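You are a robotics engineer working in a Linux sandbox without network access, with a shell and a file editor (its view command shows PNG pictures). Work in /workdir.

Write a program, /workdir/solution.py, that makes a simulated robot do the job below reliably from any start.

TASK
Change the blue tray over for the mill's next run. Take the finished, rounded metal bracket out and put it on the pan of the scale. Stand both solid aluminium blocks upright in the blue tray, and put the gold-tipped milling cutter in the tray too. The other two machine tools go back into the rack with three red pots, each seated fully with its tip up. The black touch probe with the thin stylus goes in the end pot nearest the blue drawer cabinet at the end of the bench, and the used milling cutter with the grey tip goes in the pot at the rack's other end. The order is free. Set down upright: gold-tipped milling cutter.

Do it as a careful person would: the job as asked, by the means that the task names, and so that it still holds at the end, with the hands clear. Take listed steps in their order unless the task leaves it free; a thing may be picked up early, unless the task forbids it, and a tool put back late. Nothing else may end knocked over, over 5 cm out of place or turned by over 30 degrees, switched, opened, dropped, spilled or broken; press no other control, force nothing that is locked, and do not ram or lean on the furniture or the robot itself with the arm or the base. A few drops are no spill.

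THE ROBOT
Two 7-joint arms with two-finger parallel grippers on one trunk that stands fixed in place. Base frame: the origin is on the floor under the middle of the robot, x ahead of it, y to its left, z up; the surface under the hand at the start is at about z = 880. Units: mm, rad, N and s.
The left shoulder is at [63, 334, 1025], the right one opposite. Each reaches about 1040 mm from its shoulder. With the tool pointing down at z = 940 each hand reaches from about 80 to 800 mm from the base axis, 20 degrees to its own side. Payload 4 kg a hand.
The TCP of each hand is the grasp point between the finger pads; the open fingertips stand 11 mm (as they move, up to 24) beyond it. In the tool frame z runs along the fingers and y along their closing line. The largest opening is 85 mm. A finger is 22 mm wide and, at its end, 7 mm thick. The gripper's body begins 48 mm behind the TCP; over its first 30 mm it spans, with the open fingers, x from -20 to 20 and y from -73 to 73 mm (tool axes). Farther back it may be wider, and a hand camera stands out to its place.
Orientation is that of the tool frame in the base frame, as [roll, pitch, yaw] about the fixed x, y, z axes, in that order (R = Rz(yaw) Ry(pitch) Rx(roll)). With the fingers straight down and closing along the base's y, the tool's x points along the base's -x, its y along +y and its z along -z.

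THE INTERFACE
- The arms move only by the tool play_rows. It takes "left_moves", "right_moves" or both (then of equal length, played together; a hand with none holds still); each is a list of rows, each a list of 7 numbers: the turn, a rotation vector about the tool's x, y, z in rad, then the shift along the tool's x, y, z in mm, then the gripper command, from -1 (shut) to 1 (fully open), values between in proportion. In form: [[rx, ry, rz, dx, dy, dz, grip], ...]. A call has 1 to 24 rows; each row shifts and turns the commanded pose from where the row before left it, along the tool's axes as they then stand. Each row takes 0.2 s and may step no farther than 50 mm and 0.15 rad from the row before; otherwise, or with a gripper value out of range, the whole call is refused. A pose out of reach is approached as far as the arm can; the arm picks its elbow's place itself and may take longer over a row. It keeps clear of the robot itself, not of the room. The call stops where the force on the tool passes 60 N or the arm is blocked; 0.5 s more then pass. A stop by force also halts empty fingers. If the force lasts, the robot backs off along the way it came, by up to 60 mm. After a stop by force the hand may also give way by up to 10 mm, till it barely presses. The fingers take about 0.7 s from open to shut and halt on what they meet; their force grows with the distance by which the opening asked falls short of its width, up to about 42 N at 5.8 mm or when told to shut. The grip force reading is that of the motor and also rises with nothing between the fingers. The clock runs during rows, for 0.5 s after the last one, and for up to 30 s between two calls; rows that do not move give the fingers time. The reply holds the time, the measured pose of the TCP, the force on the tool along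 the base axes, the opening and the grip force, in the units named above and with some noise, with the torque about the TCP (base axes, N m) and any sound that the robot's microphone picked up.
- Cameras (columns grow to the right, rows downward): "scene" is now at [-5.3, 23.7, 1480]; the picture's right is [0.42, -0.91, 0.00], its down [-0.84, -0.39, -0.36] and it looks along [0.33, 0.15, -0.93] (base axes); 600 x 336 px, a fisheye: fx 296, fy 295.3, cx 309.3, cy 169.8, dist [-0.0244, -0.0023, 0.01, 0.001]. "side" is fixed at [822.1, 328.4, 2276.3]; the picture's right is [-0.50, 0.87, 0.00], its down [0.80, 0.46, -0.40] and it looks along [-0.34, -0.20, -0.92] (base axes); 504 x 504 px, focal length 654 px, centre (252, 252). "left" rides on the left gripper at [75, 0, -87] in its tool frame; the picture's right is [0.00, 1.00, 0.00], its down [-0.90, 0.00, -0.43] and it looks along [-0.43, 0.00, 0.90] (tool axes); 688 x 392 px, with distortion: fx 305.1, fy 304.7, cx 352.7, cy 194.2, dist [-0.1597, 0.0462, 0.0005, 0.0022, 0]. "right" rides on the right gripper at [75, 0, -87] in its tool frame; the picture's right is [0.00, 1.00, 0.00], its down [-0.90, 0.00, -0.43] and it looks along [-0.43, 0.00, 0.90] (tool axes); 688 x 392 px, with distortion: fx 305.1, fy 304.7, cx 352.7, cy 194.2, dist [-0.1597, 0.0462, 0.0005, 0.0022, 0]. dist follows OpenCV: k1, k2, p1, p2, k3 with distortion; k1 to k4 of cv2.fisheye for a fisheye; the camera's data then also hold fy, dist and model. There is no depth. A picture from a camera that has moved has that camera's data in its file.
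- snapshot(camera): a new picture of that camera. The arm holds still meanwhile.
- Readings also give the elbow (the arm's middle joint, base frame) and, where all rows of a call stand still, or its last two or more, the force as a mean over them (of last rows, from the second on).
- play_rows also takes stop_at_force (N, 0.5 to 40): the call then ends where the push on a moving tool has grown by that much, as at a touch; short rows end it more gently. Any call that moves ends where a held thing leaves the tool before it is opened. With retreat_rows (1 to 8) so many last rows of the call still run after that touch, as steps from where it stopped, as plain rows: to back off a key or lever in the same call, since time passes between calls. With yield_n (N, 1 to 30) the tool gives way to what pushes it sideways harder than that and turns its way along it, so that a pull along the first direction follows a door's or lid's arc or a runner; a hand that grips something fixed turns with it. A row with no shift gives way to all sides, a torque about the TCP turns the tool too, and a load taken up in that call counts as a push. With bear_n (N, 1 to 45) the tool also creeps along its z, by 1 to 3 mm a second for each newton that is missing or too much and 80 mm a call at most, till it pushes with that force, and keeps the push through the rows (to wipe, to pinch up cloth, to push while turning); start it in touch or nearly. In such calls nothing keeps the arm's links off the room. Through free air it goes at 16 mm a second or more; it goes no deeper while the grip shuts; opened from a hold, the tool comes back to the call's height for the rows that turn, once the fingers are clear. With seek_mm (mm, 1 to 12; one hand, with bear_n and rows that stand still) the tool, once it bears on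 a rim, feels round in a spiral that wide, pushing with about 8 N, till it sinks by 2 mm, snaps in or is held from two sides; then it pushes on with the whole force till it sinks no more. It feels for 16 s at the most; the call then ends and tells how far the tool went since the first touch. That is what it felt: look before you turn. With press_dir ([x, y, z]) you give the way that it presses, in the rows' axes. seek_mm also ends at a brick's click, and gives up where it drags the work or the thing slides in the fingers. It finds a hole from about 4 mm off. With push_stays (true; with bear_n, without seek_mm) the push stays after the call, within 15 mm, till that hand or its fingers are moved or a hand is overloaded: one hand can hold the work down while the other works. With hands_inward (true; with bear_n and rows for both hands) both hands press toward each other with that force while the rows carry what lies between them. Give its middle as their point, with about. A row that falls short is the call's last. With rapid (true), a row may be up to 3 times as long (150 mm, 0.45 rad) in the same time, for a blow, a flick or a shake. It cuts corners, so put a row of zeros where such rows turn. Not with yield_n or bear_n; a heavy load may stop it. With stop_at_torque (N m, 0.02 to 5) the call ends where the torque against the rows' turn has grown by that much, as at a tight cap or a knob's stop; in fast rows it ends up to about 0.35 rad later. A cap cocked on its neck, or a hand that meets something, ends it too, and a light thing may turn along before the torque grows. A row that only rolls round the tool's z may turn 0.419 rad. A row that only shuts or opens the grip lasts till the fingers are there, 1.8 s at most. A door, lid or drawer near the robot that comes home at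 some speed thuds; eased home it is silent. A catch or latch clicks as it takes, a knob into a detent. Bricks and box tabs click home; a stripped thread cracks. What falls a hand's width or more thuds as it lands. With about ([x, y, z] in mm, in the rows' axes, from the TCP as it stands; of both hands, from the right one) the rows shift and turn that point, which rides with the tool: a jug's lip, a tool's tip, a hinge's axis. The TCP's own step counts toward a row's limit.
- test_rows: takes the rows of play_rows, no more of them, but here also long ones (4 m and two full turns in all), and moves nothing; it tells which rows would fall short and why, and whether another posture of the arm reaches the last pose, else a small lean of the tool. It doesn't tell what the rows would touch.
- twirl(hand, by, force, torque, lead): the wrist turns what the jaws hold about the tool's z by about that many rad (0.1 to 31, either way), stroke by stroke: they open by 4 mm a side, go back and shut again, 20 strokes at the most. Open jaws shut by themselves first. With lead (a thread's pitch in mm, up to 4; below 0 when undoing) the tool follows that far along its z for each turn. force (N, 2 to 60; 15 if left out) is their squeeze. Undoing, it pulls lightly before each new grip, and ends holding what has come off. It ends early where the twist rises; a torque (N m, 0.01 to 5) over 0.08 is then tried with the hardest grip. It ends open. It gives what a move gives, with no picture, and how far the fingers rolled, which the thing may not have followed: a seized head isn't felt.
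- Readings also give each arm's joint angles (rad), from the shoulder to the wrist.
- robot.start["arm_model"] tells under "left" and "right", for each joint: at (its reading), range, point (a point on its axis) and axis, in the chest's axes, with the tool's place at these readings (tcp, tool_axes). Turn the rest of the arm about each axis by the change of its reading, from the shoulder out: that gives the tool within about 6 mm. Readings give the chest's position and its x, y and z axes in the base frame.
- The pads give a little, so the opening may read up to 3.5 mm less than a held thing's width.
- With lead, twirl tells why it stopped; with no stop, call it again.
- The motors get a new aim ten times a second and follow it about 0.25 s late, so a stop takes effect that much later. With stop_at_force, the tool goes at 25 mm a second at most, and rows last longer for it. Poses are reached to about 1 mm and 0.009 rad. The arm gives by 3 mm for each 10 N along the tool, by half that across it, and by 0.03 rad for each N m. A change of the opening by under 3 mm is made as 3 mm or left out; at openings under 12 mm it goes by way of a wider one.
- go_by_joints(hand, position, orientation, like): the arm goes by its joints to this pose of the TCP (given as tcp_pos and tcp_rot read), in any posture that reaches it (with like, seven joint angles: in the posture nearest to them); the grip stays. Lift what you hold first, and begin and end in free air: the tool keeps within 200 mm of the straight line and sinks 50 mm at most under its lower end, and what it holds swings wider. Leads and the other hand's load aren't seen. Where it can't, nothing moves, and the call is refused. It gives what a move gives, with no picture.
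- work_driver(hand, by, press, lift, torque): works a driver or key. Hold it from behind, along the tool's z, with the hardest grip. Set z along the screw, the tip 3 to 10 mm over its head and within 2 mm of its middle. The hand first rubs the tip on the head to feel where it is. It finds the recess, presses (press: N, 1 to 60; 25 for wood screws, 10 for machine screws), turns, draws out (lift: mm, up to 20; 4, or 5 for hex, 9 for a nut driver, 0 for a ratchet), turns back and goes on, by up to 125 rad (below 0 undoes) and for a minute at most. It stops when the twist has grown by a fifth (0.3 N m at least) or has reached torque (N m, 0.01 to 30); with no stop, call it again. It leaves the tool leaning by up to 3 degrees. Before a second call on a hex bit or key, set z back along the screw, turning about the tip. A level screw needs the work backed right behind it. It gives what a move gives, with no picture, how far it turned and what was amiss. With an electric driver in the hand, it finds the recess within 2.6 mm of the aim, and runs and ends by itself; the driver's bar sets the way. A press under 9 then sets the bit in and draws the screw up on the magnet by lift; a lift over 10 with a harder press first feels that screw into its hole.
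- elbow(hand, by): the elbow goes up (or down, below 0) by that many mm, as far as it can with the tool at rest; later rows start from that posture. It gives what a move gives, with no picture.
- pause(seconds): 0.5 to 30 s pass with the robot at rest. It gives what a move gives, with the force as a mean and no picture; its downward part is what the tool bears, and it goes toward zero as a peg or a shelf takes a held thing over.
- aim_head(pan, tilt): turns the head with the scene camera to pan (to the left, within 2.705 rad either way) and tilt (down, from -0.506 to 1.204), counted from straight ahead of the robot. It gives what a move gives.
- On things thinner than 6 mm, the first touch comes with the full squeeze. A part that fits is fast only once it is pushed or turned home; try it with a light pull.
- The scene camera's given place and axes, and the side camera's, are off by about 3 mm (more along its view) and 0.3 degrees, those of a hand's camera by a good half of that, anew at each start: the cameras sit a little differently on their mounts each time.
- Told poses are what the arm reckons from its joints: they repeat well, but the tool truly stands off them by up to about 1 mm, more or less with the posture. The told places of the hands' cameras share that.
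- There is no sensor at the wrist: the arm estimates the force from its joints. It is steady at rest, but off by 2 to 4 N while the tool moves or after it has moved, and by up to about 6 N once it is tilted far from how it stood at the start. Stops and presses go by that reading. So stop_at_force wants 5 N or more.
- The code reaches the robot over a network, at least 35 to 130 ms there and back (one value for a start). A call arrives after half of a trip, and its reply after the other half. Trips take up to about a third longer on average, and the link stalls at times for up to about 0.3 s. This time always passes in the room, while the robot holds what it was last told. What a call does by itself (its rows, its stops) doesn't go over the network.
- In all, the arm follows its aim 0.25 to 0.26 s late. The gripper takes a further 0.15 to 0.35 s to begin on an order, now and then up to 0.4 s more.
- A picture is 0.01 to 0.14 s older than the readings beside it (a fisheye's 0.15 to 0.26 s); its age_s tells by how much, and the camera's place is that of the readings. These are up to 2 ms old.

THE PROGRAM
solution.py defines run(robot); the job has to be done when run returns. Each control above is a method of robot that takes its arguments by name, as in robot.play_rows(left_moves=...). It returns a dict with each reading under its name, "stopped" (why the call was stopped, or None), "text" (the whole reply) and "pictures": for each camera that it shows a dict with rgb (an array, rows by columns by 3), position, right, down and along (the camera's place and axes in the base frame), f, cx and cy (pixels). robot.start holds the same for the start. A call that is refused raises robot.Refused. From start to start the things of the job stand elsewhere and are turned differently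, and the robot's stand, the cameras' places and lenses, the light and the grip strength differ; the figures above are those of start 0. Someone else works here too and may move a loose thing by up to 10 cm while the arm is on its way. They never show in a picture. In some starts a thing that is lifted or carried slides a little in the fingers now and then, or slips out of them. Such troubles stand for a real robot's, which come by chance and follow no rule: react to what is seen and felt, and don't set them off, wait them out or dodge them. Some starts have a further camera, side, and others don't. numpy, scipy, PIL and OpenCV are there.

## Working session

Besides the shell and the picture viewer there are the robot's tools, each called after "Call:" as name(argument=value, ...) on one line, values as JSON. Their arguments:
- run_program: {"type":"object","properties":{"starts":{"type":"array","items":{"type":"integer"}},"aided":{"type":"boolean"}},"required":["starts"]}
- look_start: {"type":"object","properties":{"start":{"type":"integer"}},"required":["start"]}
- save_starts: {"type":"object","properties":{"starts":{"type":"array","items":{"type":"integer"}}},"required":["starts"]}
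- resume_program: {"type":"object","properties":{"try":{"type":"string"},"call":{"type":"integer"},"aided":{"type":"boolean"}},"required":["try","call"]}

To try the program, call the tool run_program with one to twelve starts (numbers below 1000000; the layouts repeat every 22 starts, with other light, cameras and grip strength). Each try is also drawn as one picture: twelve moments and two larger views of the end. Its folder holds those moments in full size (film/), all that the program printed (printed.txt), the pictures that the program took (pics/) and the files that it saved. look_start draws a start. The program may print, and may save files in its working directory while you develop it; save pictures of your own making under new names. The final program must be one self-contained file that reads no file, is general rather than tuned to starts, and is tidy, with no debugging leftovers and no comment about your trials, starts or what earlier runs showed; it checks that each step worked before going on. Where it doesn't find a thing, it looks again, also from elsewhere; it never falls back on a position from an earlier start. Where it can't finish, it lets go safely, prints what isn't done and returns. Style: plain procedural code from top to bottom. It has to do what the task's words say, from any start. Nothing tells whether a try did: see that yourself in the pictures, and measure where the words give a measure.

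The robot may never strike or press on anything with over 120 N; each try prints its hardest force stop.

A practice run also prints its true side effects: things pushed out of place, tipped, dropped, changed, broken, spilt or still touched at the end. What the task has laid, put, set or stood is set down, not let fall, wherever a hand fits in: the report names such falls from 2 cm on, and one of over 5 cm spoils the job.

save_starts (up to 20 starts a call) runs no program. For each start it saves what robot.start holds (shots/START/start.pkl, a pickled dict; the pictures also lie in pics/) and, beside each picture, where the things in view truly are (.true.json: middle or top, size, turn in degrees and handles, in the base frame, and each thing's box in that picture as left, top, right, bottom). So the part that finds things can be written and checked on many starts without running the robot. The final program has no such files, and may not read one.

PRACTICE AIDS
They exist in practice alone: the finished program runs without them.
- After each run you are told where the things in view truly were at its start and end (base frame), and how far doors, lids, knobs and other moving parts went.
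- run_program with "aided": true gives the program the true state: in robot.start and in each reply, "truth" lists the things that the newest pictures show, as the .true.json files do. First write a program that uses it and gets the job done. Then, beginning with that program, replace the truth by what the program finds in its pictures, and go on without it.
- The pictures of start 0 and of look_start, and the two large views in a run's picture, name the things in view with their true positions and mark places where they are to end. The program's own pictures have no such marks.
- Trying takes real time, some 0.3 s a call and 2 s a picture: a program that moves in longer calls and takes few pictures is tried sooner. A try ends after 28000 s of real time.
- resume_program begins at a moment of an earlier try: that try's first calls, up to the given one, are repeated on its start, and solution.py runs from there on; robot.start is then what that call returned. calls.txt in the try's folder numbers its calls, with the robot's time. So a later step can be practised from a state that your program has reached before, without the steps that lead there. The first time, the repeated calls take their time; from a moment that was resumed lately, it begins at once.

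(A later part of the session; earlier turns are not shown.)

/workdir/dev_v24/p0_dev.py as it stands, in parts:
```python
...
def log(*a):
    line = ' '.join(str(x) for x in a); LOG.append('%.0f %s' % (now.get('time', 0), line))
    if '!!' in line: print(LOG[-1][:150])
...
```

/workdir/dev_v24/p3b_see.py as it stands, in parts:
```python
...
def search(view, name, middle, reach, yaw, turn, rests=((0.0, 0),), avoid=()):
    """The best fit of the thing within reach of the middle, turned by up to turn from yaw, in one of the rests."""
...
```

```bash
cd /workdir/dev; sed -n 178,226p p2_plan.py; cat p4_move.py
```

```text
    torques = np.zeros_like(postures)
    for first, last, share, newtons in LINK_WEIGHTS + [(5, 7, 1.0, weight)]:
        lever = (chain[:, first] + share * (chain[:, last] - chain[:, first]))[:, None] - points
        moment = newtons / 1000 * (lever[..., 0] * axes[..., 1] - lever[..., 1] * axes[..., 0])
        torques[:, :first + 2] += moment[:, :first + 2]
    return (np.abs(torques) / TORQUE_LIMITS).max(1)


def zyz(turns, flip):
    """The angles about z, y and z that make up each turn, with the middle one of the sign of flip."""
    middle = flip * np.arccos(np.clip(turns[:, 2, 2], -1, 1))
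    first = np.arctan2(flip * turns[:, 1, 2], flip * turns[:, 0, 2])
    return first, middle, np.arctan2(flip * turns[:, 2, 1], -flip * turns[:, 2, 0])


def postures_for(arm, places, tools, swivels=(-0.9, -0.6, -0.3, 0.0, 0.3, 0.6, 0.9)):
    """Postures that reach the poses, with the elbow swung from its top place. Gives the pose numbers and postures."""
    number, swivel, flip = (a.ravel() for a in np.meshgrid(np.arange(len(places)), swivels, (1, -1), indexing="ij"))
    upper, fore, hand = arm["lengths"]
    reach = places[number] - hand * tools[number, :, 2] - arm["shoulder"]
    far = np.linalg.norm(reach, axis=1, keepdims=True)
    along = reach / far
    side = np.cross(UP, along)
    side /= np.linalg.norm(side, axis=1, keepdims=True) + 1e-9
    hinge = np.cos(swivel)[:, None] * side + np.sin(swivel)[:, None] * np.cross(along, side)
    rise = np.arccos(np.clip((upper ** 2 + far ** 2 - fore ** 2) / (2 * upper * far), -1, 1))
    bend = np.arccos(np.clip((far[:, 0] ** 2 - upper ** 2 - fore ** 2) / (2 * upper * fore), -1, 1))
    bone = np.cos(rise) * along + np.sin(rise) * np.cross(along, hinge)
    shoulder = np.stack([np.cross(hinge, bone), hinge, bone], 2)
    elbow = shoulder @ Rotation.from_rotvec(np.outer(bend, [0, 1, 0])).as_matrix()
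    wrist = elbow.transpose(0, 2, 1) @ tools[number] @ arm["rest"].T
    postures = np.stack([*zyz(shoulder, flip), bend, *zyz(wrist, 1)], 1)
    postures[:, ::2] *= arm["signs"]
    postures, miss = settle(arm, postures, places[number], tools[number], 5)
    postures = wrap(postures)
    good = (miss < 0.5) & (joint_room(arm, postures) > 0.08)
    return number[good], postures[good]


def finger_balls(opening):
    """Balls that cover the fingers at that opening, in tool axes: x, y, z, radius."""
    half, tip = opening / 2, 24 - 13 * (opening / WIDE_OPEN) ** 3
    pads = [(x, half + 4, tip - back, 5) for x in (-7, 7) for back in (4, 18, 32)]
    balls = np.array(pads + [(0, half + 12, tip - 48, 17), (0, 0.6 * half + 28, tip - 70, 18)])
    return np.vstack([balls, balls * [1, -1, 1, 1]])


def link_balls(points):
    """Middles and radii of balls that cover the upper arm and the forearm."""


# ---------------------------------------------------------------- moving

def command(robot, control, **arguments):
    """Call one of the robot's controls and keep its readings. Gives the reason if it was stopped or refused."""
    try:
        now.update(getattr(robot, control)(**arguments))
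    except robot.Refused as refusal:
        print("A call was refused:", refusal)
        now["stopped"] = "refused"
    return now["stopped"]


def glide(robot, hand, place, tool=None, step=30.0, **stops):
    """Go straight to the pose, or through a series of them, easing in and out. Gives the reason if it was stopped."""
    start, axes = pose_of(hand)
    places = np.vstack([start, place])
    tools = Rotation.from_matrix(np.vstack([axes[None], np.reshape(axes if tool is None else tool, (-1, 3, 3))]))
    shifts, turns = np.linalg.norm(np.diff(places, axis=0), axis=1), (tools[:-1].inv() * tools[1:]).magnitude()
    due = np.r_[0, np.maximum(shifts / step, turns / 0.12).cumsum() + 1e-6 * np.arange(1, len(places))]
    calls = int(np.ceil(due[-1] / 22))
    count = int(np.ceil(due[-1] / calls)) + (0 if stops or due[-1] < 1.5 else 2)
    weights = np.minimum(np.minimum(np.arange(1, count + 1), np.arange(count, 0, -1)), 1 if stops else 3)
    times = np.r_[0, np.tile(weights, calls).cumsum()] / (calls * weights.sum()) * due[-1]
    places, tools = np.transpose([np.interp(times, due, column) for column in places.T]), Slerp(due, tools)(times)
    back = tools[:-1].inv()
    rows = np.c_[(back * tools[1:]).as_rotvec(), back.apply(np.diff(places, axis=0)), [grip_order[hand]] * len(back)]
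    for some in np.split(rows, calls):
        if command(robot, "play_rows", **{hand + "_moves": some.tolist()}, **stops):
            return now["stopped"]
    return None


def set_opening(robot, hand, opening):
    order = float(np.clip(2 * opening / WIDE_OPEN - 1, -1, 1))
    if order != grip_order[hand]:
        grip_order[hand] = order
        command(robot, "play_rows", **{hand + "_moves": [[0, 0, 0, 0, 0, 0, order]] * 3})


def go_by_joints(robot, hand, end, solids):
    """Take the empty hand to the posture on a clear path, in pieces short enough to stay near a straight line."""
    arm = arms[hand]
    path = plan_joint_path(arm, posture_of(hand), end, solids)
    if path is None:
        return False
    for a, b in zip(path, path[1:]):
        pieces = int(np.ceil(np.abs(b - a)[:6].max() / 0.7))
        postures = np.linspace(a, b, max(pieces, 1) + 1)[1:]
        for posture, place, tool in zip(postures, *frames(arm, postures)[2:]):
            if command(robot, "go_by_joints", hand=hand, position=place.tolist(), like=posture.tolist(),
                       orientation=Rotation.from_matrix(tool).as_euler("xyz").tolist()):
                return False
    return True


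def rest_posture(hand):
    side = 1 if hand == "left" else -1
    return postures_for(arms[hand], np.array([[110.0, side * 600, 1230]]), hand_axes(side * 1.4)[None], (0,))[1][0]


def park(robot):
    """Take each hand to its side of the robot, out of the head camera's view of the bench."""
    for hand in HANDS:
        if np.abs(posture_of(hand) - rest_posture(hand)).max() > 0.1:
            go_by_joints(robot, hand, rest_posture(hand), obstacles(hand))
```

```bash
cd /workdir/dev; cat p3c_find.py p0_dev.py p9_dev.py
```

```text
# ---------------------------------------------------------------- finding things

def look(robot, camera):
    command(robot, "snapshot", camera=camera)
    record(camera)  # DEV
    return make_view(camera, now["pictures"][camera])


def discover(view, name):
    """Search the whole bench for the thing, and enter it in the world if it is there."""
    (middle, reach), yaw, turn = WORKSPACE, 0.0, 0.6 if name == "scale" else np.pi / 2
    if name in ORDER and {"scale", "tray", "rack"} <= set(world):
        hosts = np.array([world[host]["xy"] for host in ("scale", "tray", "rack")])
        low, high = hosts.min(0) - [80, 330], hosts.max(0) + [380, 180]
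        middle, reach = (low + high) / 2, (high - low) / 2
    if name == "bracket":
        if name in world or "tray" not in world:
            return False
        middle, reach, turn = world["tray"]["xy"], STRAY, np.pi
    if name == "rack":
        if "cabinet" not in landmarks:
            return False
        yaw = np.arctan2(*(middle - landmarks["cabinet"])[::-1])
    fit = search(view, name, middle, reach, yaw, turn, avoid=[] if view["close"] else ruled_out[name])
    note('discover', name, fit)  # DEV
    if believed(fit):
        world[name] = fit
    return believed(fit)


def relocate(view, name, reach=STRAY):
    """Bring the entry of a known thing up to date. False if the picture does not bear it out."""
    known = world[name]
    if name in TOOLS and not sits(known) and not view["close"]:
        return True
    near = far = search_round(view, name, 10, 0.06)
    if reach and (view["close"] or not believed(near, -0.08)):
        far = search_round(view, name, reach, np.pi if name == "bracket" and not view["close"] else 0.8)
    note('near', name, near); far is near or note('far', name, far)  # DEV
    if believed(far) and far["score"] > near["score"] + (0.03 if view["close"] else 0.12):
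        world[name] = far
    elif not believed(near, 0.07 if reach else 0.12):
        return not view["close"] and known["close"] and near["share"] < 0.35
    elif view["close"] or np.linalg.norm(near["xy"] - known["xy"]) > HEAD_ERROR.get(name, 14):
        world[name] = near
    return True


def look_closely(robot, hand, name, reach=STRAY):
    """Measure the thing with a hand's camera, and the tray too if that shows well."""
    view = look(robot, hand)
    if "tray" in world and name != "tray":
        tray = search_round(view, "tray", 10, 0.06)
        if believed(tray) and tray["share"] > 0.6:
            note('also', 'tray', tray)  # DEV
            world["tray"] = tray
    found = relocate(view, name, reach)
    world[name] = dict(world[name], doubted=not found)
    return found


def look_at_load(robot, hand, name):
    """Measure by a held tool's body how it has slid in the fingers, and then by its tip how it has tilted."""
    view, (ahead, aside, _) = look(robot, hand), turn_z(world[name]["yaw"]).T
    blockers, neck = blockers_of(view, name), BODY_LOOKS[name][0, 2]
    shifts = np.c_[[1.5 * ahead, 1.5 * aside, 2 * UP], np.zeros((3, 3))]
    groups = [world[name]["pose"] + grid(range(-7, 5), range(-2, 3), (z, z + 1)) @ shifts for z in range(-12, 3, 2)]
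    body = best_fit(dict(view, looks=BODY_LOOKS), name, groups, shifts, blockers, 1.5, 3)
    note('load', name, body)  # DEV
    if body["score"] > 0.3:
        leans = np.array([[*-neck * ahead, 0, 1, 0], [*neck * aside, 0, 0, 1]])
        poses = body["pose"] + 0.008 * grid(range(-20, 21), range(-4, 5)) @ leans
        tip = best_fit(dict(view, looks=TIP_LOOKS), name, [poses], 0.008 * leans, blockers, 0.4, 1)
        note('tip', name, tip)  # DEV
        tilt = tip["pose"][4] - body["pose"][4] if tip["score"] > 0.3 else 0.0
        world[name] = make_thing(name, *(body["pose"] + tilt * leans[0]))


def look_at_swing(robot, hand, name, gripped_at):
    """Measure how far a tool that was lifted by its neck has swung upright about the fingers' closing line."""
    view, (place, tool), pose = look(robot, hand), pose_of(hand), world[name]["pose"]
    angles = np.arange(-0.5, 1.0, 0.04)
    swings = Rotation.from_rotvec(np.outer(max(pose[4] - HANGING_TILT, 0) + angles, tool[:, 1]))
    turned = swings * Rotation.from_matrix(axes_of(pose))
    poses = np.c_[place + swings.apply(pose[:3] - gripped_at), turned.as_euler("ZYX")]
    shifts = np.c_[2 * tool.T, np.zeros((3, 3))]
    groups = [swung + grid(range(-4, 5), range(-1, 2), range(-4, 5)) @ shifts for swung in poses]
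    fit = best_fit(dict(view, looks=SWUNG_LOOKS), name, groups, shifts, blockers_of(view, name), 2, 6)
    note('!! swing', name, fit)  # DEV
    world[name] = make_thing(name, *(fit["pose"] if fit["score"] > 0.25 else poses[np.abs(angles).argmin()]))


def hover_over(robot, xy):
    """Take a hand to where its camera looks down on that place. Gives the hand, or None if neither gets there."""
    for hand in HANDS if xy[1] > 0 else HANDS[::-1]:
        arm, solids = arms[hand], obstacles(hand)
        heading = np.arctan2(*(xy - arm["shoulder"][:2])[::-1])
        tools = np.array([hand_axes(heading + turn, lean) for lean in (0.44, 0.1, 0.8, 1.1) for turn in (0, -0.8, 0.8)])
        numbers, postures = postures_for(arm, np.r_[xy, BENCH + 60] - tools @ FOCUS, tools, (0, -0.4, 0.4))
        if len(postures):
            room = np.minimum(clearance(arm, postures, solids), 1000 * (1 - strain(arm, postures, 0.0)))
            pick = np.argmax(np.minimum(room, 45) - numbers - 3 * np.abs(postures[:, [2, 4]]).sum(1))
            if room[pick] > 20 and go_by_joints(robot, hand, postures[pick], solids):
                return hand
    return None


def find_scale(robot):
    """Find the one tall thing near the arms before they move."""
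    fits = []
    for pan in (0.6, -0.6, 0.9, 0.2):
        command(robot, "aim_head", pan=pan, tilt=0.9)
        fits.append(search(look(robot, "scene"), "scale", *WORKSPACE, 0.0, 0.6))
        note('first', 'scale', fits[-1])  # DEV
        if believed(fits[-1]):
            break
    best = max(fits, key=score_of)
    world["scale"] = dict(best, doubted=not believed(best))


def find_cabinet(robot):
    """Turn each parked hand outward and look for the cabinet's blue beyond the bench's ends."""
    spots = np.mgrid[-200:1400:15, 1200:2400:15, BENCH:BENCH + 1].reshape(3, -1).T
    for bend in (1.25, 0.95, 1.5):
        sightings = []
        for hand, side in zip(HANDS, (1, -1)):
            if go_by_joints(robot, hand, rest_posture(hand) - bend * np.eye(7)[5], obstacles(hand)):
                view, beyond = look(robot, hand), spots * [1, side, 1]
                column, row = (part[None].astype(np.float32) for part in project(view, beyond))
                blue = cv2.remap(view["maps"][0], column, row, cv2.INTER_NEAREST)[0, :, STEEL_BLUE]
                sightings.append(beyond[blue > 0, :2])
        sightings.sort(key=len)
        log('cabinet', [(len(s), s.mean(0) if len(s) else 0) for s in sightings])  # DEV
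        if sightings and len(sightings[-1]) > 100 + 2 * sum(map(len, sightings[:-1])):
            landmarks["cabinet"] = sightings[-1].mean(0)
            return


def needs_closer_look(name):
    """Whether the entry is in doubt, or rests on the head's camera and is faint, counts as done or is the tray."""
    thing = world[name]
    if thing.get("doubted") or thing["close"] or name in FIXTURES:
        return thing.get("doubted")
    return name == "tray" or is_home(name) or not believed(thing, -0.04)


def find_dropped(robot, name, places):
    """Look down on the places for a tool that stands, lies or leans there, till one fits clearly."""
    fits = []
    for xy in places:
        hand = not any(believed(fit, -0.14) for fit in fits) and hover_over(robot, xy)
        if hand:
            view = look(robot, hand)
            found = [search(view, name, xy, 70, 0.0, np.pi, rests) for rests in (FALLEN, COCKED)]
            for fit in found: note('!! fallen', name, fit)  # DEV
            fits += [fit for fit in found if believed(fit) and fit["share"] > 0.5]
            park(robot)
    if fits:
        world[name] = max(fits, key=surplus)


def find_missing(robot):
    """Go over the bench with the hands' cameras for things that are not in the world."""
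    for xy in LOOKOUTS:
        missing = [name for name in SEARCH_ORDER if name not in world and name not in given_up]
        missing and log('   !! missing', missing)  # DEV
        hand = missing and hover_over(robot, xy)
        if hand:
            view = look(robot, hand)
            for name in missing:
                discover(view, name)
            park(robot)
    given_up.update(set(SEARCH_ORDER) - set(world))


def survey(robot, earlier_view=None, earlier_world=()):
    """Bring the world up to date with the head's camera, and with a hand's for whatever that leaves in doubt."""
    park(robot)
    view = look(robot, "scene")
    for name in SEARCH_ORDER:
        if name not in world:
            discover(view, name)
        elif not relocate(view, name) and name not in FIXTURES:
            world[name] = dict(world[name], doubted=True)
    for name in [name for name in SEARCH_ORDER if name in world and needs_closer_look(name)]:
        log('   closer look', name)  # DEV
        hand = hover_over(robot, middle_of(world[name]))
        if hand and not look_closely(robot, hand, name):
            ruled_out[name].append(world.pop(name)["xy"])
        park(robot)
    for name in TOOLS:
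        if name in earlier_world and name not in world:
            places = changed_places(earlier_view, view, [*earlier_world.values(), *world.values()])
            around = ruled_out[name][-1] + STRAY * np.vstack([[0, 0], spokes(6)[:, :2]])
            find_dropped(robot, name, [*places, middle_of(earlier_world[name]), *around])
    find_missing(robot)
    return view, dict(world)


import pickle, time
np.set_printoptions(precision=2, suppress=True, linewidth=220)
DATA, LOG = [], []
def log(*a):
    line = ' '.join(str(x) for x in a); LOG.append('%.0f %s' % (now.get('time', 0), line))
    if '!!' in line: print(LOG[-1][:150])
def st(h, tag):
    log('    ', tag, pose_of(h)[0], 'F', now[h + '_force'], 'w', now[h + '_gripper_width'], now[h + '_grip_force'], now['stopped'] or '', now.get('sound') or '')
    if now['stopped'] and 'as much as' not in now['stopped']: log('   !! stop', tag, now['stopped'])
def record(camera):
    import inspect
    pic = {k: v for k, v in now['pictures'][camera].items() if k != 'rgb'}
    pic['png'] = cv2.imencode('.png', np.ascontiguousarray(now['pictures'][camera]['rgb']))[1]
    f = inspect.stack()[2]; tag = f.function + ' ' + str(f.frame.f_locals.get('name', '') if f.function != 'survey' else '')
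    log('  pic', len(DATA), camera, tag)
    DATA.append(dict(tag=tag.strip(), cam=camera, now={k: v for k, v in now.items() if k not in ('pictures', 'text', 'truth')}, pic=pic, truth=now.get('truth'), world=dict(world), grip=dict(grip_order)))
def note(what, name, fit):
    if fit['score'] == -1: return log('    ', what, name, 'nothing')
    W = true_world(now['truth']) if now.get('truth') else {}
    e = [fit['pose'][:3] - W[m]['pose'][:3] for m in W if kind_of(m) == kind_of(name)]
    log('    ', what, name, 'score %.2f share %.2f' % (fit['score'], fit['share']), fit['pose'], *(['err', min(e, key=np.linalg.norm)] if e else []))
def true_world(tr):
    W = {}; pots = {}; blocks = []
    for t in tr:
        n = t['name']; p = np.array(t.get('centre', t.get('top'))[:2], float); y = np.radians(t.get('yaw', 0)); z = t.get('foot_top_z', [880])[0]; tilt = np.radians(t.get('tilt', 0))
        if n == 'milled bracket': W['bracket'] = make_thing('bracket', *p, z, y - np.pi, tilt)
        elif n == 'aluminium block': blocks.append(make_thing('block', *p, z, y, tilt))
        elif n == 'parts scale pan': W['scale'] = make_thing('scale', *p, 880., y - np.pi / 2)
        elif n == 'parts tray': W['tray'] = make_thing('tray', *p, 880., y)
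        elif n == 'touch probe': W['probe'] = make_thing('probe', *p, z, 0, tilt)
        elif n == 'used milling cutter': W['used'] = make_thing('used', *p, z, 0, tilt)
        elif n == 'gold-tipped milling cutter': W['gold'] = make_thing('gold', *p, z, 0, tilt)
        elif 'rack pot' in n: pots[n[0]] = p
    if pots: W['rack'] = make_thing('rack', *np.mean([p + [0, 120 if k == 'l' else -120] for k, p in pots.items()], 0), 880., np.pi / 2)
    pairs = sorted((np.linalg.norm(b['xy'] - world[n]['xy']) if n in world else 130, i, n) for i, b in enumerate(blocks) for n in BLOCKS)
    taken = set()
    for d, i, n in pairs:
        if i not in taken and n not in W: W[n] = blocks[i]; taken.add(i)
    return W
def log_plan(plan):
    t = world[plan['name']]
    if stands(t): log('==', plan['name'], plan['hand'], 'lean', GRIPS[t['kind']][plan['grip'] // (12 if plan['name'] in TOOLS else 2)][0], np.r_[plan['route'][11, :3], plan['route'][-1, :4]].round(1), 'merit %.0f' % plan['merit'])
    else: log('==', plan['name'], plan['hand'], 'neck' if plan['grip'] < 40 else 'shank', [int(i) for i in (np.unravel_index(plan['grip'], (4, 5, 2)) if plan['grip'] < 40 else np.unravel_index(plan['grip'] - 40, (7, 7, 2)))], (plan['route'][1] - plan['route'][0])[:4].round(1), 'merit %.0f' % plan['merit'])


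job = run
def run(robot):
    t0 = time.time()
    try: job(robot)
    finally:
        print('sim %.0f s, real %.0f s, %d pictures' % (now['time'], time.time() - t0, len(DATA)), ' '.join(l.split()[2][:2] + l.split()[3 + (l.split()[3] == 'block')][0] for l in LOG if ' == ' in l))
        pickle.dump(DATA, open('data.pkl', 'wb')); open('log.txt', 'w').write('\n'.join(LOG))
```

```bash
cd /workdir/dev; cat p3b_see.py
```

```text
# ---------------------------------------------------------------- fitting things to a picture

def soft(values, edge, width):
    return np.clip((values - edge) / width, -1, 1)


def project(view, points):
    """Columns and rows of the points in the picture; far outside it for those that the lens does not take in."""
    x, y, z = np.moveaxis((points - view["position"]) @ view["axes"], -1, 0).astype(np.float32)
    ahead = np.maximum(z, 1)
    x, y, k = x / ahead, y / ahead, view["dist"]
    square = x * x + y * y + 1e-12
    if not view["close"]:
        angle = np.arctan(np.sqrt(square))
        scale = np.polyval(np.float32([*k[3::-1], 1]), angle * angle) * angle / np.sqrt(square)
        x, y = x * scale, y * scale
    else:
        scale = np.where(square < 3.5, np.polyval(np.float32([k[4], k[1], k[0], 1]), np.minimum(square, 3.5)), 10)
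        x, y = (x * scale + 2 * k[2] * x * y + k[3] * (square + 2 * x * x),
                y * scale + 2 * k[3] * x * y + k[2] * (square + 2 * y * y))
    return np.where(z > 1, view["f"] * x + view["cx"], -100), view["fy"] * y + view["cy"]


def colour_cast(camera, view, colours):
    """How far the wood of the bench top, in all of this camera's pictures so far, differs from its usual hue."""
    column, row = project(view, grid(range(260, 940, 20), range(-900, 900, 20), [BENCH]))
    inside = (column > 0) & (column < colours.shape[1] - 1) & (row > 0) & (row < colours.shape[0] - 1)
    hues = colours[row[inside].astype(int), column[inside].astype(int)]
    hues = hues - hues[:, 1:2] - WOOD
    wood_hues[camera] = np.vstack([wood_hues[camera], hues[(np.abs(hues - [0.04, 0, -0.04]) < 0.13).all(1)]])
    return np.median(wood_hues[camera], 0)


def make_view(camera, picture):
    """The camera's data with maps of the picture: two for the direction of edges, then one for each colour."""
    axes = np.array([picture["right"], picture["down"], picture["along"]], float).T
    view = dict(picture, axes=axes, close=picture.get("model") != "fisheye", maps={}, looks=LOOKS)
    smooth = cv2.GaussianBlur(picture["rgb"].astype(np.float32), (0, 0), 0.7)
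    across, down = (cv2.Sobel(np.log(smooth + 40), -1, dx, 1 - dx) / 8 for dx in (1, 0))
    xx, yy, xy = (across ** 2).sum(2), (down ** 2).sum(2), (across * down).sum(2)
    strength = cv2.dilate(xx + yy, np.ones((5, 5))) + 0.03 ** 2
    colours = np.log(smooth + 8)
    red, green, blue = np.moveaxis(colours - colour_cast(camera, view, colours), 2, 0)
    view["maps"][0] = np.dstack([
        (xx - yy) / strength, 2 * xy / strength, soft(-np.abs(red - blue), -0.24, 0.08), soft(blue - red, 0.35, 0.1),
        soft(red - green, 0.55, 0.1), soft(green - blue, 0.32, 0.2), soft(-smooth.max(2), -70, 20),
        np.minimum(np.minimum(soft(blue - red, 0.55, 0.1), soft(green - red, 0.28, 0.05)), soft(blue, 3.95, 0.1)),
    ]).astype(np.float32)
    return view


def blurred_maps(view, pixels):
    """The maps blurred by about so many pixels, with the edges kept at their strength."""
    level = int(np.clip(np.round(np.log2(pixels) + 1), 0, 4))
    if level not in view["maps"]:
        sigma = 2.0 ** (level - 1)
        view["maps"][level] = cv2.GaussianBlur(view["maps"][0], (0, 0), sigma)
        view["maps"][level][..., :2] *= np.hypot(1, sigma)
    return view["maps"][level]


def hidden(points, eye, solids):
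    """Whether the line from each point to the eye passes through one of the solids."""
    x, y, yaw, hx, hy, corner, low, top = solids.T
    turns, half = turn_z(yaw), np.c_[hx, hy, (top - low) / 2][:, None] - 0.8
    start = (points - np.c_[x, y, (low + top) / 2][:, None]) @ turns
    way = (eye - points) @ turns + 1e-9
    near, far = (-half - start) / way, (half - start) / way
    enter, leave = np.maximum(np.minimum(near, far).max(2), 0), np.minimum(np.maximum(near, far).min(2), 1)
    nearest = np.clip(-(start * way)[..., :2].sum(2) / (way ** 2)[..., :2].sum(2), enter, leave)
    off_axis = np.linalg.norm((start + nearest[..., None] * way)[..., :2], axis=2)
    return ((enter < leave) & ((corner < hx)[:, None] | (off_axis < half[..., 0]))).any(0)


def expected_marks(view, kind, pose, blockers):
    """The marks that show at that pose, their weights for each map, and their share of all that face the camera."""
    rows, axes = view["looks"][kind], axes_of(pose)
    eye = (view["position"] - pose[:3]) @ axes
    sight = eye - rows[:, :3]
    rows = rows[np.abs((sight * rows[:, 6:9]).sum(1)) < np.sin(np.pi / 24) * np.linalg.norm(sight[:, :2], axis=1)]
    on_axis = ~rows[:, :2].any(1)
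    rows = rows[on_axis | ~hidden(rows[:, :3], eye, solids_of([make_thing(kind, 0, 0, 0)]))]
    points, facing = rows[:, :3] @ axes.T + pose[:3], np.abs(rows[:, 10]).sum()
    column, row = project(view, points)
    ahead = project(view, points + rows[:, 3:6] @ axes.T / np.linalg.norm(rows[:, 3:6], axis=1, keepdims=True))
    double = 2 * np.arctan2(ahead[0] - column, row - ahead[1])
    weights = np.eye(8)[rows[:, 9].astype(int)]
    weights[:, :2] = weights[:, :1] * np.c_[np.cos(double), np.sin(double)]
    height, width = view["rgb"].shape[:2]
    shows = (column > 2) & (column < width - 3) & (row > 2) & (row < height - 3)
    shows &= ~hidden(points, view["position"], blockers)
    seen = np.abs(rows[shows, 10]).sum()
    return rows[shows, :3], (weights * rows[:, 10:])[shows] / (0.75 * seen + 0.25 * facing), seen / facing


def agreement(view, kind, poses, blockers, coarseness):
    """How well each map shows the thing at each of the poses, which lie near each other, and the share in view."""
    middle = poses.mean(0)
    points, weights, share = expected_marks(view, kind, middle, blockers)
    if not len(points):
        return np.full((len(poses), 8), -0.125), 0.0
    column, row = project(view, points @ axes_of(poses).transpose(0, 2, 1) + poses[:, None, :3])
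    far = np.linalg.norm(points.mean(0) + middle[:3] - view["position"])
    maps = blurred_maps(view, 0.5 * coarseness * view["f"] / far + 0.01)
    values = cv2.remap(maps, column.astype(np.float32), row.astype(np.float32), cv2.INTER_LINEAR)
    return np.einsum("npm,pm->nm", values, weights.astype(np.float32)), share


def refine(view, kind, pose, steps, blockers, coarseness):
    """Improve the pose by ever smaller multiples of the steps. Gives the thing, with its score and share in view."""
    moves = grid(*[(0, -1, 1)] * len(steps)) @ steps
    for size in (0.7, 0.5, 0.5, 0.3, 0.3, 0.2, 0.12, 0.12, 0.06, 0.03):
        poses = nudged(pose, size * moves)
        pose = poses[np.argmax(agreement(view, kind, poses, blockers, size * coarseness)[0].sum(1))]
    by_map, share = agreement(view, kind, pose[None], blockers, 0)
    return dict(make_thing(kind, *pose), score=by_map.sum(), edges=by_map[0, :2].sum(), share=share,
                close=view["close"])


def score_of(fit):
    return fit["score"]


def best_fit(view, kind, groups, steps, blockers, coarseness, tries, least_tilt=0.0):
    """Refine the best poses of the most promising groups, and give the best of them."""
    scores = [agreement(view, kind, poses, blockers, coarseness)[0].sum(1) for poses in groups]
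    order = np.argsort([-score.max() for score in scores])[:tries]
    fits = [refine(view, kind, groups[i][scores[i].argmax()], steps, blockers, coarseness) for i in order]
    nothing = dict(make_thing(kind, 0, 0, 0), score=-1.0, edges=0.0, share=0.0)
    return max([nothing] + [fit for fit in fits if tilt_of(fit) >= least_tilt], key=score_of)


def surplus(fit):
    """How far the fit's score exceeds that from which it is believed. From close by, colour alone is not enough."""
    plain = fit["kind"] not in TOOLS or sits(fit)
    sure = SURE[fit["kind"]] if plain else SURE_COCKED if stands(fit) else SURE_FALLEN
    return min(fit["score"] - sure, fit["edges"] - SURE_EDGES if fit["close"] else 1)


def believed(fit, allowance=0.0):
    return surplus(fit) > -allowance


def blockers_of(view, name):
    """Everything but that thing which may hide a part of it."""
    solids = [solids_of([thing for other, thing in world.items() if other != name])]
    for hand in HANDS:
        place, tool = pose_of(hand)
        balls = np.vstack([HAND_BALLS, finger_balls(now[hand + "_gripper_width"])])
        links, radii = link_balls(frames(arms[hand], posture_of(hand)[None])[0])
        balls = np.vstack([np.c_[balls[:, :3] @ tool.T + place, balls[:, 3]], np.c_[links[0], radii]])
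        balls = balls[np.linalg.norm(balls[:, :3] - view["position"], axis=1) > balls[:, 3] + 25]
        solids.append([(x, y, 0, r, r, r, z - 0.8 * r, z + 0.8 * r) for x, y, z, r in balls])
    return np.vstack(solids)


def rested(view, fit, yaw):
    """A tool's fit, put plumb and moved along the line of sight onto its support where that is within its error."""
    axis, plumb = axes_of(fit["pose"])[:, 2], tilt_of(fit) < SLIGHT_TILT
    neck, axis = fit["pose"][:3] + NECK * axis, UP if plumb else axis
    yaw = yaw if stands(fit) else np.arctan2(axis[1], axis[0])
    ahead, aside, up = axis @ turn_z(yaw)
    foot, angles = neck - NECK * axis, (yaw, np.arctan2(ahead, up), -np.arcsin(aside))
    points, sight = skin(make_thing(fit["kind"], *foot, *angles)), neck - view["position"]
    lowest = foot if plumb else points[points[:, 2].argmin()]
    drop = support_at(lowest[:2]) - lowest[2]
    if abs(drop) < 12 and (plumb or not stands(fit)):
        foot = foot + drop * sight / sight[2]
    return {**fit, **make_thing(fit["kind"], *foot, *angles), "close": True}


def search(view, name, middle, reach, yaw, turn, rests=((0.0, 0),), avoid=()):
    """The best fit of the thing within reach of the middle, turned by up to turn from yaw, in one of the rests."""
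    kind, tilted = kind_of(name), np.any(rests)
    step = SEARCH_STEP[kind] * (0.7 if view["close"] else 1) * (1.3 if tilted else 1)
    across, along = np.ceil(np.broadcast_to(reach, 2) / step)
    cells = np.mgrid[-across:across + 1, -along:along + 1].reshape(2, -1).T
    taken = [world[other]["xy"] for other in ORDER if other in world and other != name and name in ORDER]
    for xy, radius in [*product(taken, [55]), *product(avoid, [25])]:
        cells = cells[np.linalg.norm(middle + step * cells - xy, axis=1) > radius]
    cells = cells[(np.abs(middle + step * cells - WORKSPACE[0]) <= WORKSPACE[1]).all(1)]
    spots = middle + step * cells
    floors = support_at(spots) if name in ORDER else np.full(len(spots), BENCH)
    tiles = (cells + 6) // 12 @ [1, 100] + 1e4 * floors
    patches = [np.c_[spots, floors, np.zeros((len(spots), 3))][tiles == tile] for tile in np.unique(tiles)]
    size, groups = PIVOT if kind in TOOLS else np.hypot(*BULK[kind][0][2:4]), []
    for tilt, height in rests:
        count = np.ceil(turn * size * (np.sin(tilt) if kind in TOOLS else 1) / step / 1.6)
        for share in np.arange(-count, count + 1) / max(count, 1):
            stance = nudged(np.zeros(6), np.array([[0, 0, 0, yaw + share * turn, tilt, 0]]))[0]
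            stance[2] += height - skin(make_thing(kind, *stance))[:, 2].min()
            groups += [patch + stance for patch in patches]
    steps, blockers = step * np.diag([1, 1, 1.5, 1 / size, 1.5 / size, 1.5 / size]), blockers_of(view, name)
    if kind not in TOOLS or not view["close"] or not groups:
        return best_fit(view, kind, groups, steps[[0, 1] if kind in TOOLS else [0, 1, 3]], blockers, step, 8)
    looks, least_tilt = (FALLEN_LOOKS, 0.45) if rests[0][0] > MOST_TILT else (LOOKS, 0.0)
    coarseness, tries = (0.6 * step, 20) if tilted else (step, 8)
    view, steps = dict(view, looks=looks), steps[[0, 1, 2, 4, 5]]
    return rested(view, best_fit(view, kind, groups, steps, blockers, coarseness, tries, least_tilt), yaw)


def search_round(view, name, reach, turn):
    """The best fit of a known thing near where it was. A tool that fits poorly may sit on a rim, or cocked."""
    known, middle = world[name], middle_of(world[name])
    if name not in TOOLS or not view["close"]:
        return search(view, name, middle, reach, known["yaw"], turn)
    tilt, height = (0.0, 0) if sits(known) else (tilt_of(known), skin(known)[:, 2].min() - support_at(middle))
    if not stands(known):
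        rests = [(tilt + change, height) for change in (0.1, 0, -0.1)]
        return search(view, name, middle, min(reach, 30), known["yaw"], turn, rests)
    fits = [search(view, name, middle, reach, known["yaw"], np.pi, [(tilt, height)])]
    if reach > 10 and fits[0]["score"] < CLEAR_SCORE:
        fits.append(search(view, name, middle, 50, known["yaw"], np.pi, COCKED))
    return max(fits, key=surplus)


def changed_places(before, view, things):
    """Places on the bench where the view differs most from an earlier one, other than behind the things."""
    old, new = (np.log(picture["rgb"].astype(np.float32) + 30) for picture in (before, view))
    change = np.abs(cv2.GaussianBlur(new - old - np.median(new - old, (0, 1)), (0, 0), 1.5)).max(2)
    spots = grid(range(130, 1100, 10), range(-850, 850, 10), [BENCH + 28])
    column, row = (part[None].astype(np.float32) for part in project(view, spots))
    changed = cv2.remap(change, column, row, cv2.INTER_LINEAR)[0] > 0.15
    spots = spots[changed]
    spots, places = spots[~hidden(spots, view["position"], solids_of(things) + [0, 0, 0, 6, 6, 6, 0, 6]), :2], []
    while len(spots) > 4 and len(places) < 3:
        near = np.linalg.norm(spots[:, None] - spots, axis=2) < 70
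        densest = near[near.sum(1).argmax()]
        places.append(spots[densest].mean(0))
        spots = spots[np.linalg.norm(spots - places[-1], axis=1) > 90]
    return places
```

```bash
cat /tmp/np1.py /tmp/pl.py /tmp/sl.py /tmp/lg.sh /tmp/dr.sh /tmp/slips.py; ls /workdir /workdir/runs* | head -80
```

```text
exec(open('/tmp/dd.py').read())
import time
D = data('/workdir/runs/026_start615')
d = D[[i for i, d in enumerate(D) if d['tag'] == 'look_closely gold' and d['now']['time'] > 520][0]]
use(d); now.update({h + '_joint angles': rest_posture(h) for h in HANDS})
for n, t in world.items(): print(n, t['pose'].round(2))
name = 'second block'; thing = world[name]
for hand in HANDS:
    arm, solids = arms[hand], obstacles(hand, name)
    places, tools, costs = grips_on(thing); back = STANDOFF * tools[:, :, 2]
    grip, above = postures_for(arm, places - back, tools)
    holding, margin = sweep(arm, above, (places - back)[grip], tools[grip], back[grip], np.zeros(3), 4, solids, 85., solids_of([thing]))
    s = strain(arm, holding, 24.5); cl = clearance(arm, holding, solids, 85., solids_of([thing]))
    for g in np.unique(grip):
        k = grip == g; print(hand, g, GRIPS['block'][g // 2][0], g % 2, 'margin', margin[k].max().round(), 'clear', cl[k].max().round(), 'strain', s[k].min().round(2), s[k][margin[k] > 0].min().round(2) if (margin[k] > 0).any() else '')
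import sys; sys.path.insert(0,'/tmp')
from dd import *
import json,time
exec(open('/workdir/dev/p5_job.py').read())
exec(os.environ.get('X','')) if (os:=__import__('os')) else 0
def layout(n):
    tr={}
    for f in glob.glob(f'/workdir/shots/{n}/pics/*.true.json'):
        j=json.load(open(f)); j=j if isinstance(j,list) else j['things']
        for t in j: tr[(t['name'],tuple(np.round(t.get('centre',t.get('top')))))]=t
    return list(tr.values())
def start_world(n):
    d=[d for r in sorted(glob.glob('/workdir/runs/01[49]_*')) if int(r.split('start')[1])%22==n for d in [data(r)]][0]
    return next(x['world'] for x in d if x['tag'].startswith('look_closely b') or x['tag'].startswith('look_closely f'))
if __name__=='__main__':
  W=pickle.load(open('/tmp/worlds.pkl','rb')) if os.path.exists('/tmp/worlds.pkl') else None
  if W is None:
    W={}
    for r in sorted(glob.glob('/workdir/runs/01[2469]_*')):
        n=int(r.split('start')[1])%22
        w=[x['world'] for x in data(r) if len(x['world'])==9]
        if w: W[n]=w[0]
    pickle.dump(W,open('/tmp/worlds.pkl','wb')); print(sorted(W))
  out={}
  for n in sorted(W)[int(sys.argv[1])::2]:
    world.clear(); world.update(W[n]); line=''; t0=time.time(); out[n]=(dict(world),[])
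    for h in HANDS: now[h+'_joint angles']=rest_posture(h)
    for _ in range(12):
        p=next_transfer()
        if not p: break
        r=p['route']; out[n][1].append((p['name'],r))
        line+=' %s%s%s %d m%d|'%(p['name'][:2],p['hand'][0],'*' if r[-1,2]==BENCH else '',r[1,2]-BENCH,p['merit'])
        world[p['name']]=make_thing(kind_of(p['name']),*r[-1])
    print(n,line,[k for k in ORDER if not is_home(k)] or '','%.0fs'%(time.time()-t0),flush=True)
  pickle.dump(out,open('/tmp/plans%s.pkl'%sys.argv[1],'wb'))
import glob, re, numpy as np
out = {}
for f in sorted(glob.glob('/workdir/runs/0[12][0-9]_*/log.txt')):
    r = f.split('/')[3]
    if int(r[:3]) not in (14, 16, 19, 21, 26, 20, 23, 17): continue
    cur = None
    for l in open(f):
        w = l.split()
        if len(w) < 2: continue
        nums = lambda: np.array(re.findall(r'-?\d+\.?\d*', l.split('[', 1)[1].split(']')[0]), float)
        if w[1] == '==':
            name = w[3] if w[3] == 'block' else w[2]; cur = dict(name=name, t=w[0], moves=[], ok='lean' in l and 'None' not in l and 'neck' not in l and 'shank' not in l)
        if not cur or not cur['ok']: continue
        m = re.search(r'(near|far) (?:first |second )?' + cur['name'] + r' score \S+ share \S+ \[(.*?)\]', l)
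        if m and 'z0' not in cur: cur['foot'] = float(m.group(2).split()[2])
        if m and 'open' in cur and 'end' not in cur and m.group(1) == 'far':
            cur['end'] = float(m.group(2).split()[2]); W = [x[1] for x in cur['moves']]
            if min(W) > cur['w0'] - 6 and 'foot' in cur: out.setdefault(cur['name'], []).append((round(cur['open'] - cur['end'] - (cur['z0'] - cur['foot']), 1), r[4:], cur['t'], cur['w0'], W[0], W[-1]))
            elif any(3 < x < cur['w0'] - 6 for x in W): print('partial', r, cur['t'], cur['name'], cur['w0'], W[:5])
        if w[1] == 'shut': cur['z0'] = nums()[2]; cur['w0'] = float(l.split(' w ')[1].split()[0])
        if w[1] == 'move' and 'z0' in cur: cur['moves'].append((nums()[2], float(l.split(' w ')[1].split()[0])))
        if w[1] == 'dropped': cur['ok'] = False
        if w[1] == 'open' and cur['moves']: cur['open'] = nums()[2]
for n, v in out.items():
    s = np.array([x[0] for x in v]); print(n, len(v), np.percentile(s, [5, 50, 90, 95, 100]), 'over 4:', (s > 4).sum())
    for x in sorted(v)[::-1][:5]: print('    ', x)
# lg.sh run from to name
awk -v a=$2 -v b=$3 '$1>=a && $1<=b' /workdir/runs/$1/log.txt | grep -v ' also \|closer look\|!! stop\|^[0-9]* *pic .* scene' | awk -v n="$4" '!/ (near|far|discover) [a-z]+ (block )?score/ || $0 ~ n' | grep -v ' near ' | sed 's/stopped in row \([0-9]*\) ([a-z]* hand): \(.\{22\}\).*/STOP\1 \2/; s/  */ /g; s/\[ /[/g' | cut -c1-150
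for r in /workdir/runs/$1; do echo "--- $(basename $r)"; grep ' dropped \| == \(used\|probe\|gold\) [a-z]* \(neck\|shank\)\| swing \| hoist \| fallen ' $r/log.txt | grep -v '!! stop' | sed 's/  */ /g; s/\[ /[/g; s/ lean//; s/ None merit//; s/score //; s/share //; s/stopped in row.*/STOP/' | awk '$2=="fallen"{if($4>0.3) print $1,$2,$3,$4,$5,$(NF-3),$(NF-2),$(NF-1),$NF; next} $2=="hoist"{print $1,$2,$(NF-2),$(NF-1),$NF; next} $2=="swing"{print $1,$2,$3,$4,$10,$11,$(NF-3),$(NF-2),$(NF-1),$NF; next} $2=="=="{printf "%s ", $1"="substr($3,1,1) substr($4,1,1); next} {print}' | cut -c1-160; done
import glob,re,sys
import numpy as np
for f in sorted(glob.glob('/workdir/runs/01[0-79]_*/log.txt')+glob.glob('/workdir/runs/02*/log.txt')):
    L=open(f).read().split('\n'); shut=None; done=False
    for i,l in enumerate(L):
        w=l.split()
        if len(w)>1 and w[1]=='shut': shut=int(w[0]); done=False; n=0; zs=l
        if len(w)>1 and w[1]=='move': n+=1
        if '!! lost' in l and not done:
            done=True
            name=' '.join(l.split('lost')[1].split('[')[0].split())
            p=np.array(re.findall(r'-?\d+\.?\d*',l.split('[',1)[1])[:3],float) if '[' in l else 0
            nxt=[m for m in L[i:i+25] if (' near '+name in m or ' far '+name in m)][:2]
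            sc=[float(re.search(r'score (-?[\d.]+)',m).group(1)) for m in nxt if 'score' in m]
            print(f.split('/')[3],name.ljust(12),'t',int(w[0])-shut,'leg',n,p.round(),'after',sc)
/workdir:
__pycache__
dev
dev_v14
dev_v19
dev_v21
dev_v23
dev_v24
pics
runs
shots
solution.py
start0

/workdir/runs:
002_start1
004_start0
005_start3
006_start1
007_start1
008_start1
009_start1
010_start1
011_start1
011_start14
011_start4
012_start110
012_start112
012_start113
012_start115
012_start116
012_start117
012_start118
012_start119
012_start120
012_start123
012_start126
012_start131
013_start134
013_start146
013_start158
014_start200
014_start201
014_start202
014_start203
014_start204
014_start205
014_start206
014_start207
014_start208
014_start209
014_start210
014_start211
015_start220
015_start221
015_start222
015_start223
015_start225
015_start226
015_start227
015_start228
016_start234
016_start235
016_start236
016_start237
017_start221
017_start223
017_start225
017_start226
018_start221
018_start223
018_start225
018_start226
019_start300
019_start301
019_start302
019_start303
019_start304
019_start305
019_start306
```

```bash
cd /workdir; cat > /tmp/wd.py <<'E'
import glob, re, numpy as np
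rows=[]
for f in sorted(glob.glob('/workdir/runs/0[12][0-9]_*/log.txt')):
    r = f.split('/')[3]
    if int(r[:3]) not in (14, 15, 16, 19, 21, 26, 20, 23, 27, 28, 29): continue
    cur=None
    for l in open(f):
        w=l.split()
        if len(w)<2: continue
        if w[1]=='==':
            name = w[3] if w[3]=='block' else w[2]
            cur=dict(name=name,t=w[0],r=r,W=[],lean=(re.search(r'lean (\S+)',l) or [0,None])[1],drop=False); rows.append(cur)
        if not cur: continue
        if w[1]=='dropped': cur['drop']=True
        if w[1] in('shut','move'): cur['W'].append(float(l.split(' w ')[1].split()[0]))
for kind in (('gold','used','probe'),('block',),('bracket',)):
    R=[c for c in rows if c['name'] in kind and len(c['W'])>=2 and c['lean'] and not c['drop']]
    d=np.array([c['W'][0]-c['W'][1] for c in R])
    print(kind,len(R),np.percentile(d,[1,10,50,90,95]).round(1), 'w0',np.percentile([c['W'][0] for c in R],[0,5,50,95,100]))
    for c in R:
        if max(abs(np.array(c['W'])-c['W'][0]))>0.9: print('   ',c['r'],c['t'],c['name'],c['lean'],c['W'][:7])
E
python3 /tmp/wd.py
```

```text
('gold', 'used', 'probe') 222 [ 0.   0.   0.   0.8 14.6] w0 [41.1 41.6 42.9 43.3 47.2]
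    014_start209 407 probe 0.62 [42.5, 42.5, 42.5, 42.5, 5.0, 5.0]
    014_start209 479 gold 0.62 [43.2, 32.8]
    014_start210 310 used 0.62 [43.6, 43.6, 43.2, 43.2, 42.5, 42.5, 42.5]
    016_start234 497 gold 0.62 [43.1, 23.6]
    016_start234 637 used 0.95 [42.5, 42.5, 41.5, 41.5, 41.5, 41.5, 41.5]
    016_start234 708 probe 0.95 [42.5, 1.6]
    016_start234 781 probe 1.15 [41.9, 0.3]
    019_start301 322 used 0.62 [43.2, 32.8]
    019_start301 372 used 0.62 [43.2, 43.2, 43.2, 43.2, 32.8, 0.0]
    019_start301 684 used 0.78 [47.2, 12.8]
    019_start302 162 used 0.62 [43.2, 13.3]
    019_start302 220 used 0.62 [42.8, 42.8, 42.8, 32.8]
    019_start305 362 used 0.62 [43.3, 43.3, 43.3, 42.1, 42.1, 42.1, 42.1]
    019_start305 432 probe 0.62 [43.3, 43.3, 43.3, 41.7, 41.7, 41.7, 41.7]
    019_start305 506 gold 0.62 [42.9, 42.9, 42.9, 42.5, 41.3, 41.3, 41.3]
    019_start306 294 used 0.62 [43.2, 13.2]
    019_start306 351 used 0.62 [42.7, 42.7, 42.7, 42.7, 42.7, 42.7, 42.5]
    019_start306 424 probe 0.62 [42.7, 27.1]
    019_start310 519 gold 0.0 [41.6, 18.5]
    019_start311 303 used 0.62 [43.2, 43.2, 43.2, 42.1, 42.1, 42.1, 42.1]
    019_start311 371 probe 0.62 [42.3, 41.6, 41.6, 40.5, 40.5, 40.5, 40.5]
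    020_start400 1045 used [0, [42.0, 41.2, 40.1, 40.1, 40.1, 40.1, 40.1]
    020_start400 1147 used 0.62 [43.1, 17.7, 0.0]
    020_start401 747 probe 0.62 [42.8, 11.2, 5.2]
    020_start405 1083 used 0.62 [43.3, 28.5]
    020_start406 861 used [0, [41.3, 41.3, 41.3, 9.6]
    021_start502 275 used 0.62 [42.9, 42.9, 41.9, 41.9, 41.9, 41.9]
    021_start508 445 probe 0.62 [42.8, 42.8, 41.7, 41.7, 41.7, 41.7, 41.7]
    021_start510 206 probe 0.62 [42.9, 42.9, 39.4]
    021_start510 916 gold 0.62 [42.9, 32.4]
    021_start511 466 probe 0.62 [42.7, 32.5]
    023_start409 285 used 0.62 [42.8, 32.3, 0.0]
    023_start410 2359 gold 0.62 [43.2, 22.3, 0.0]
    026_start612 273 used 0.62 [43.2, 43.2, 42.1, 42.1, 42.1, 42.1]
    026_start612 418 gold 0.62 [43.2, 43.2, 42.1, 42.1, 42.1, 42.1]
    026_start616 331 probe 0.62 [43.2, 32.4]
    026_start617 334 probe 0.62 [42.8, 38.8, 0.0]
    026_start619 315 used 0.62 [42.3, 42.3, 0.0]
    026_start619 364 used 0.62 [42.3, 42.3, 42.3, 22.1]
    026_start621 340 probe 0.62 [42.8, 42.8, 0.0]
    026_start621 460 gold 0.62 [43.6, 40.0, 13.7]
    026_start622 454 gold 0.0 [41.6, 41.6, 40.3, 40.3, 40.3, 40.3]
    026_start623 360 used 0.62 [43.2, 32.4]
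('block',) 167 [0.  0.  0.  0.  0.2] w0 [69.8 69.8 70.  70.1 70.4]
    019_start302 618 block 0.68 [69.8, 0.0]
    019_start302 664 block 0.52 [69.8, 0.0]
    019_start305 165 block 0.68 [69.8, 0.0]
    020_start400 838 block 0.0 [69.9, 11.2]
    021_start511 165 block 0.0 [70.0, 0.0]
    023_start408 2210 block 0.0 [70.0, 0.0]
    026_start623 193 block 0.26 [69.9, 4.4]
('bracket',) 79 [ 0.  0.  0.  0. 16.] w0 [15.8 15.8 16.  16.1 16.1]
    014_start201 99 bracket 0.0 [16.0, 0.0]
    014_start209 100 bracket 0.0 [15.8, 0.0]
    016_start234 183 bracket 0.52 [16.1, 0.0]
    021_start508 96 bracket 0.52 [16.0, 0.0]
    026_start618 94 bracket 0.52 [16.0, 0.0]
    026_start622 96 bracket 0.0 [16.0, 0.0]
```

```bash
cd /workdir; grep -n ' == ' runs/026_start621/log.txt | cut -c1-150; grep -n ' == ' runs/026_start617/log.txt | cut -c1-150
```

```text
22:95 == bracket left lean 0.52 [ 572.   168.5 1058.   576.8  430.6  985.     1.6] merit 16
50:158 == first block right lean 0.0 [ 455.3  -83.5  968.   576.2 -196.2  884.    -3.1] merit 11
82:216 == second block left lean 0.68 [429.6 157.  968.  570.4  -3.  884.   -3.1] merit 6
114:278 == used left lean 0.62 [ 486.6   84.4 1004.   235.7   24.   893.    -0.5] merit 11
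148:340 == probe right lean 0.62 [ 391.4   15.1  946.   242.2 -219.   893.     1.1] merit 19
177:396 == probe right lean 0.62 [ 413.8  -65.4  946.   240.5 -220.   893.     1. ] merit 21
213:460 == gold left lean 0.62 [ 383.5  -98.9  960.   530.2 -101.6  884.     2.1] merit 4
265:634 == gold right neck [0, 0, 0] [  0.   0. 110.   0.] merit 40
297:691 == gold left lean 0.62 [485.6 -88.9 960.  590.9 -84.4 884.    2.6] merit 7
22:98 == bracket left lean 0.0 [ 467.8  188.6 1007.   472.3  451.2  985.    -1.6] merit 27
51:153 == first block left lean 0.0 [458.5  85.9 968.  466.8  15.5 884.    0. ] merit 4
82:207 == second block right lean 0.0 [ 306.6  -51.5  974.   473.9 -179.4  884.     0. ] merit 12
112:269 == used right lean 0.62 [456.3 190.  946.  233.9 -24.  893.    2.1] merit 19
145:334 == probe left lean 0.62 [ 330.7   50.3  960.   241.6 -271.5  893.    -2.6] merit 16
212:767 == probe right neck [0, 0, 0] [  0.   0. 110.   0.] merit 36
232:822 == probe left neck [0, 0, 0] [  0.   0. 110.   0.] merit 36
246:857 == probe right neck [2, 0, 0] [  0.   0. 110.   0.] merit 32
261:893 == probe left neck [2, 0, 0] [  0.   0. 110.   0.] merit 32
276:927 == probe left shank [4, 0, 1] [  0.   0. 110.   0.] merit 33
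290:963 == probe left neck [2, 2, 0] [  0.   0. 110.   0.] merit 34
304:997 == probe right neck [2, 2, 0] [  0.   0. 110.   0.] merit 31
318:1028 == probe right neck [3, 2, 0] [  0.   0. 110.   0.] merit 31
332:1062 == probe right neck [3, 0, 0] [  0.   0. 110.   0.] merit 30
347:1098 == probe right neck [0, 0, 0] [  0.   0. 110.   0.] merit 29
362:1132 == probe left neck [0, 0, 0] [  0.   0. 110.   0.] merit 27
376:1168 == probe left neck [0, 1, 1] [  0.   0. 110.   0.] merit 26
391:1204 == probe right shank [4, 2, 0] [  0.   0. 110.   0.] merit 28
422:1264 == probe right lean 0.62 [ 323.4  -58.8  966.   241.1 -270.8  893.     1. ] merit 22
```

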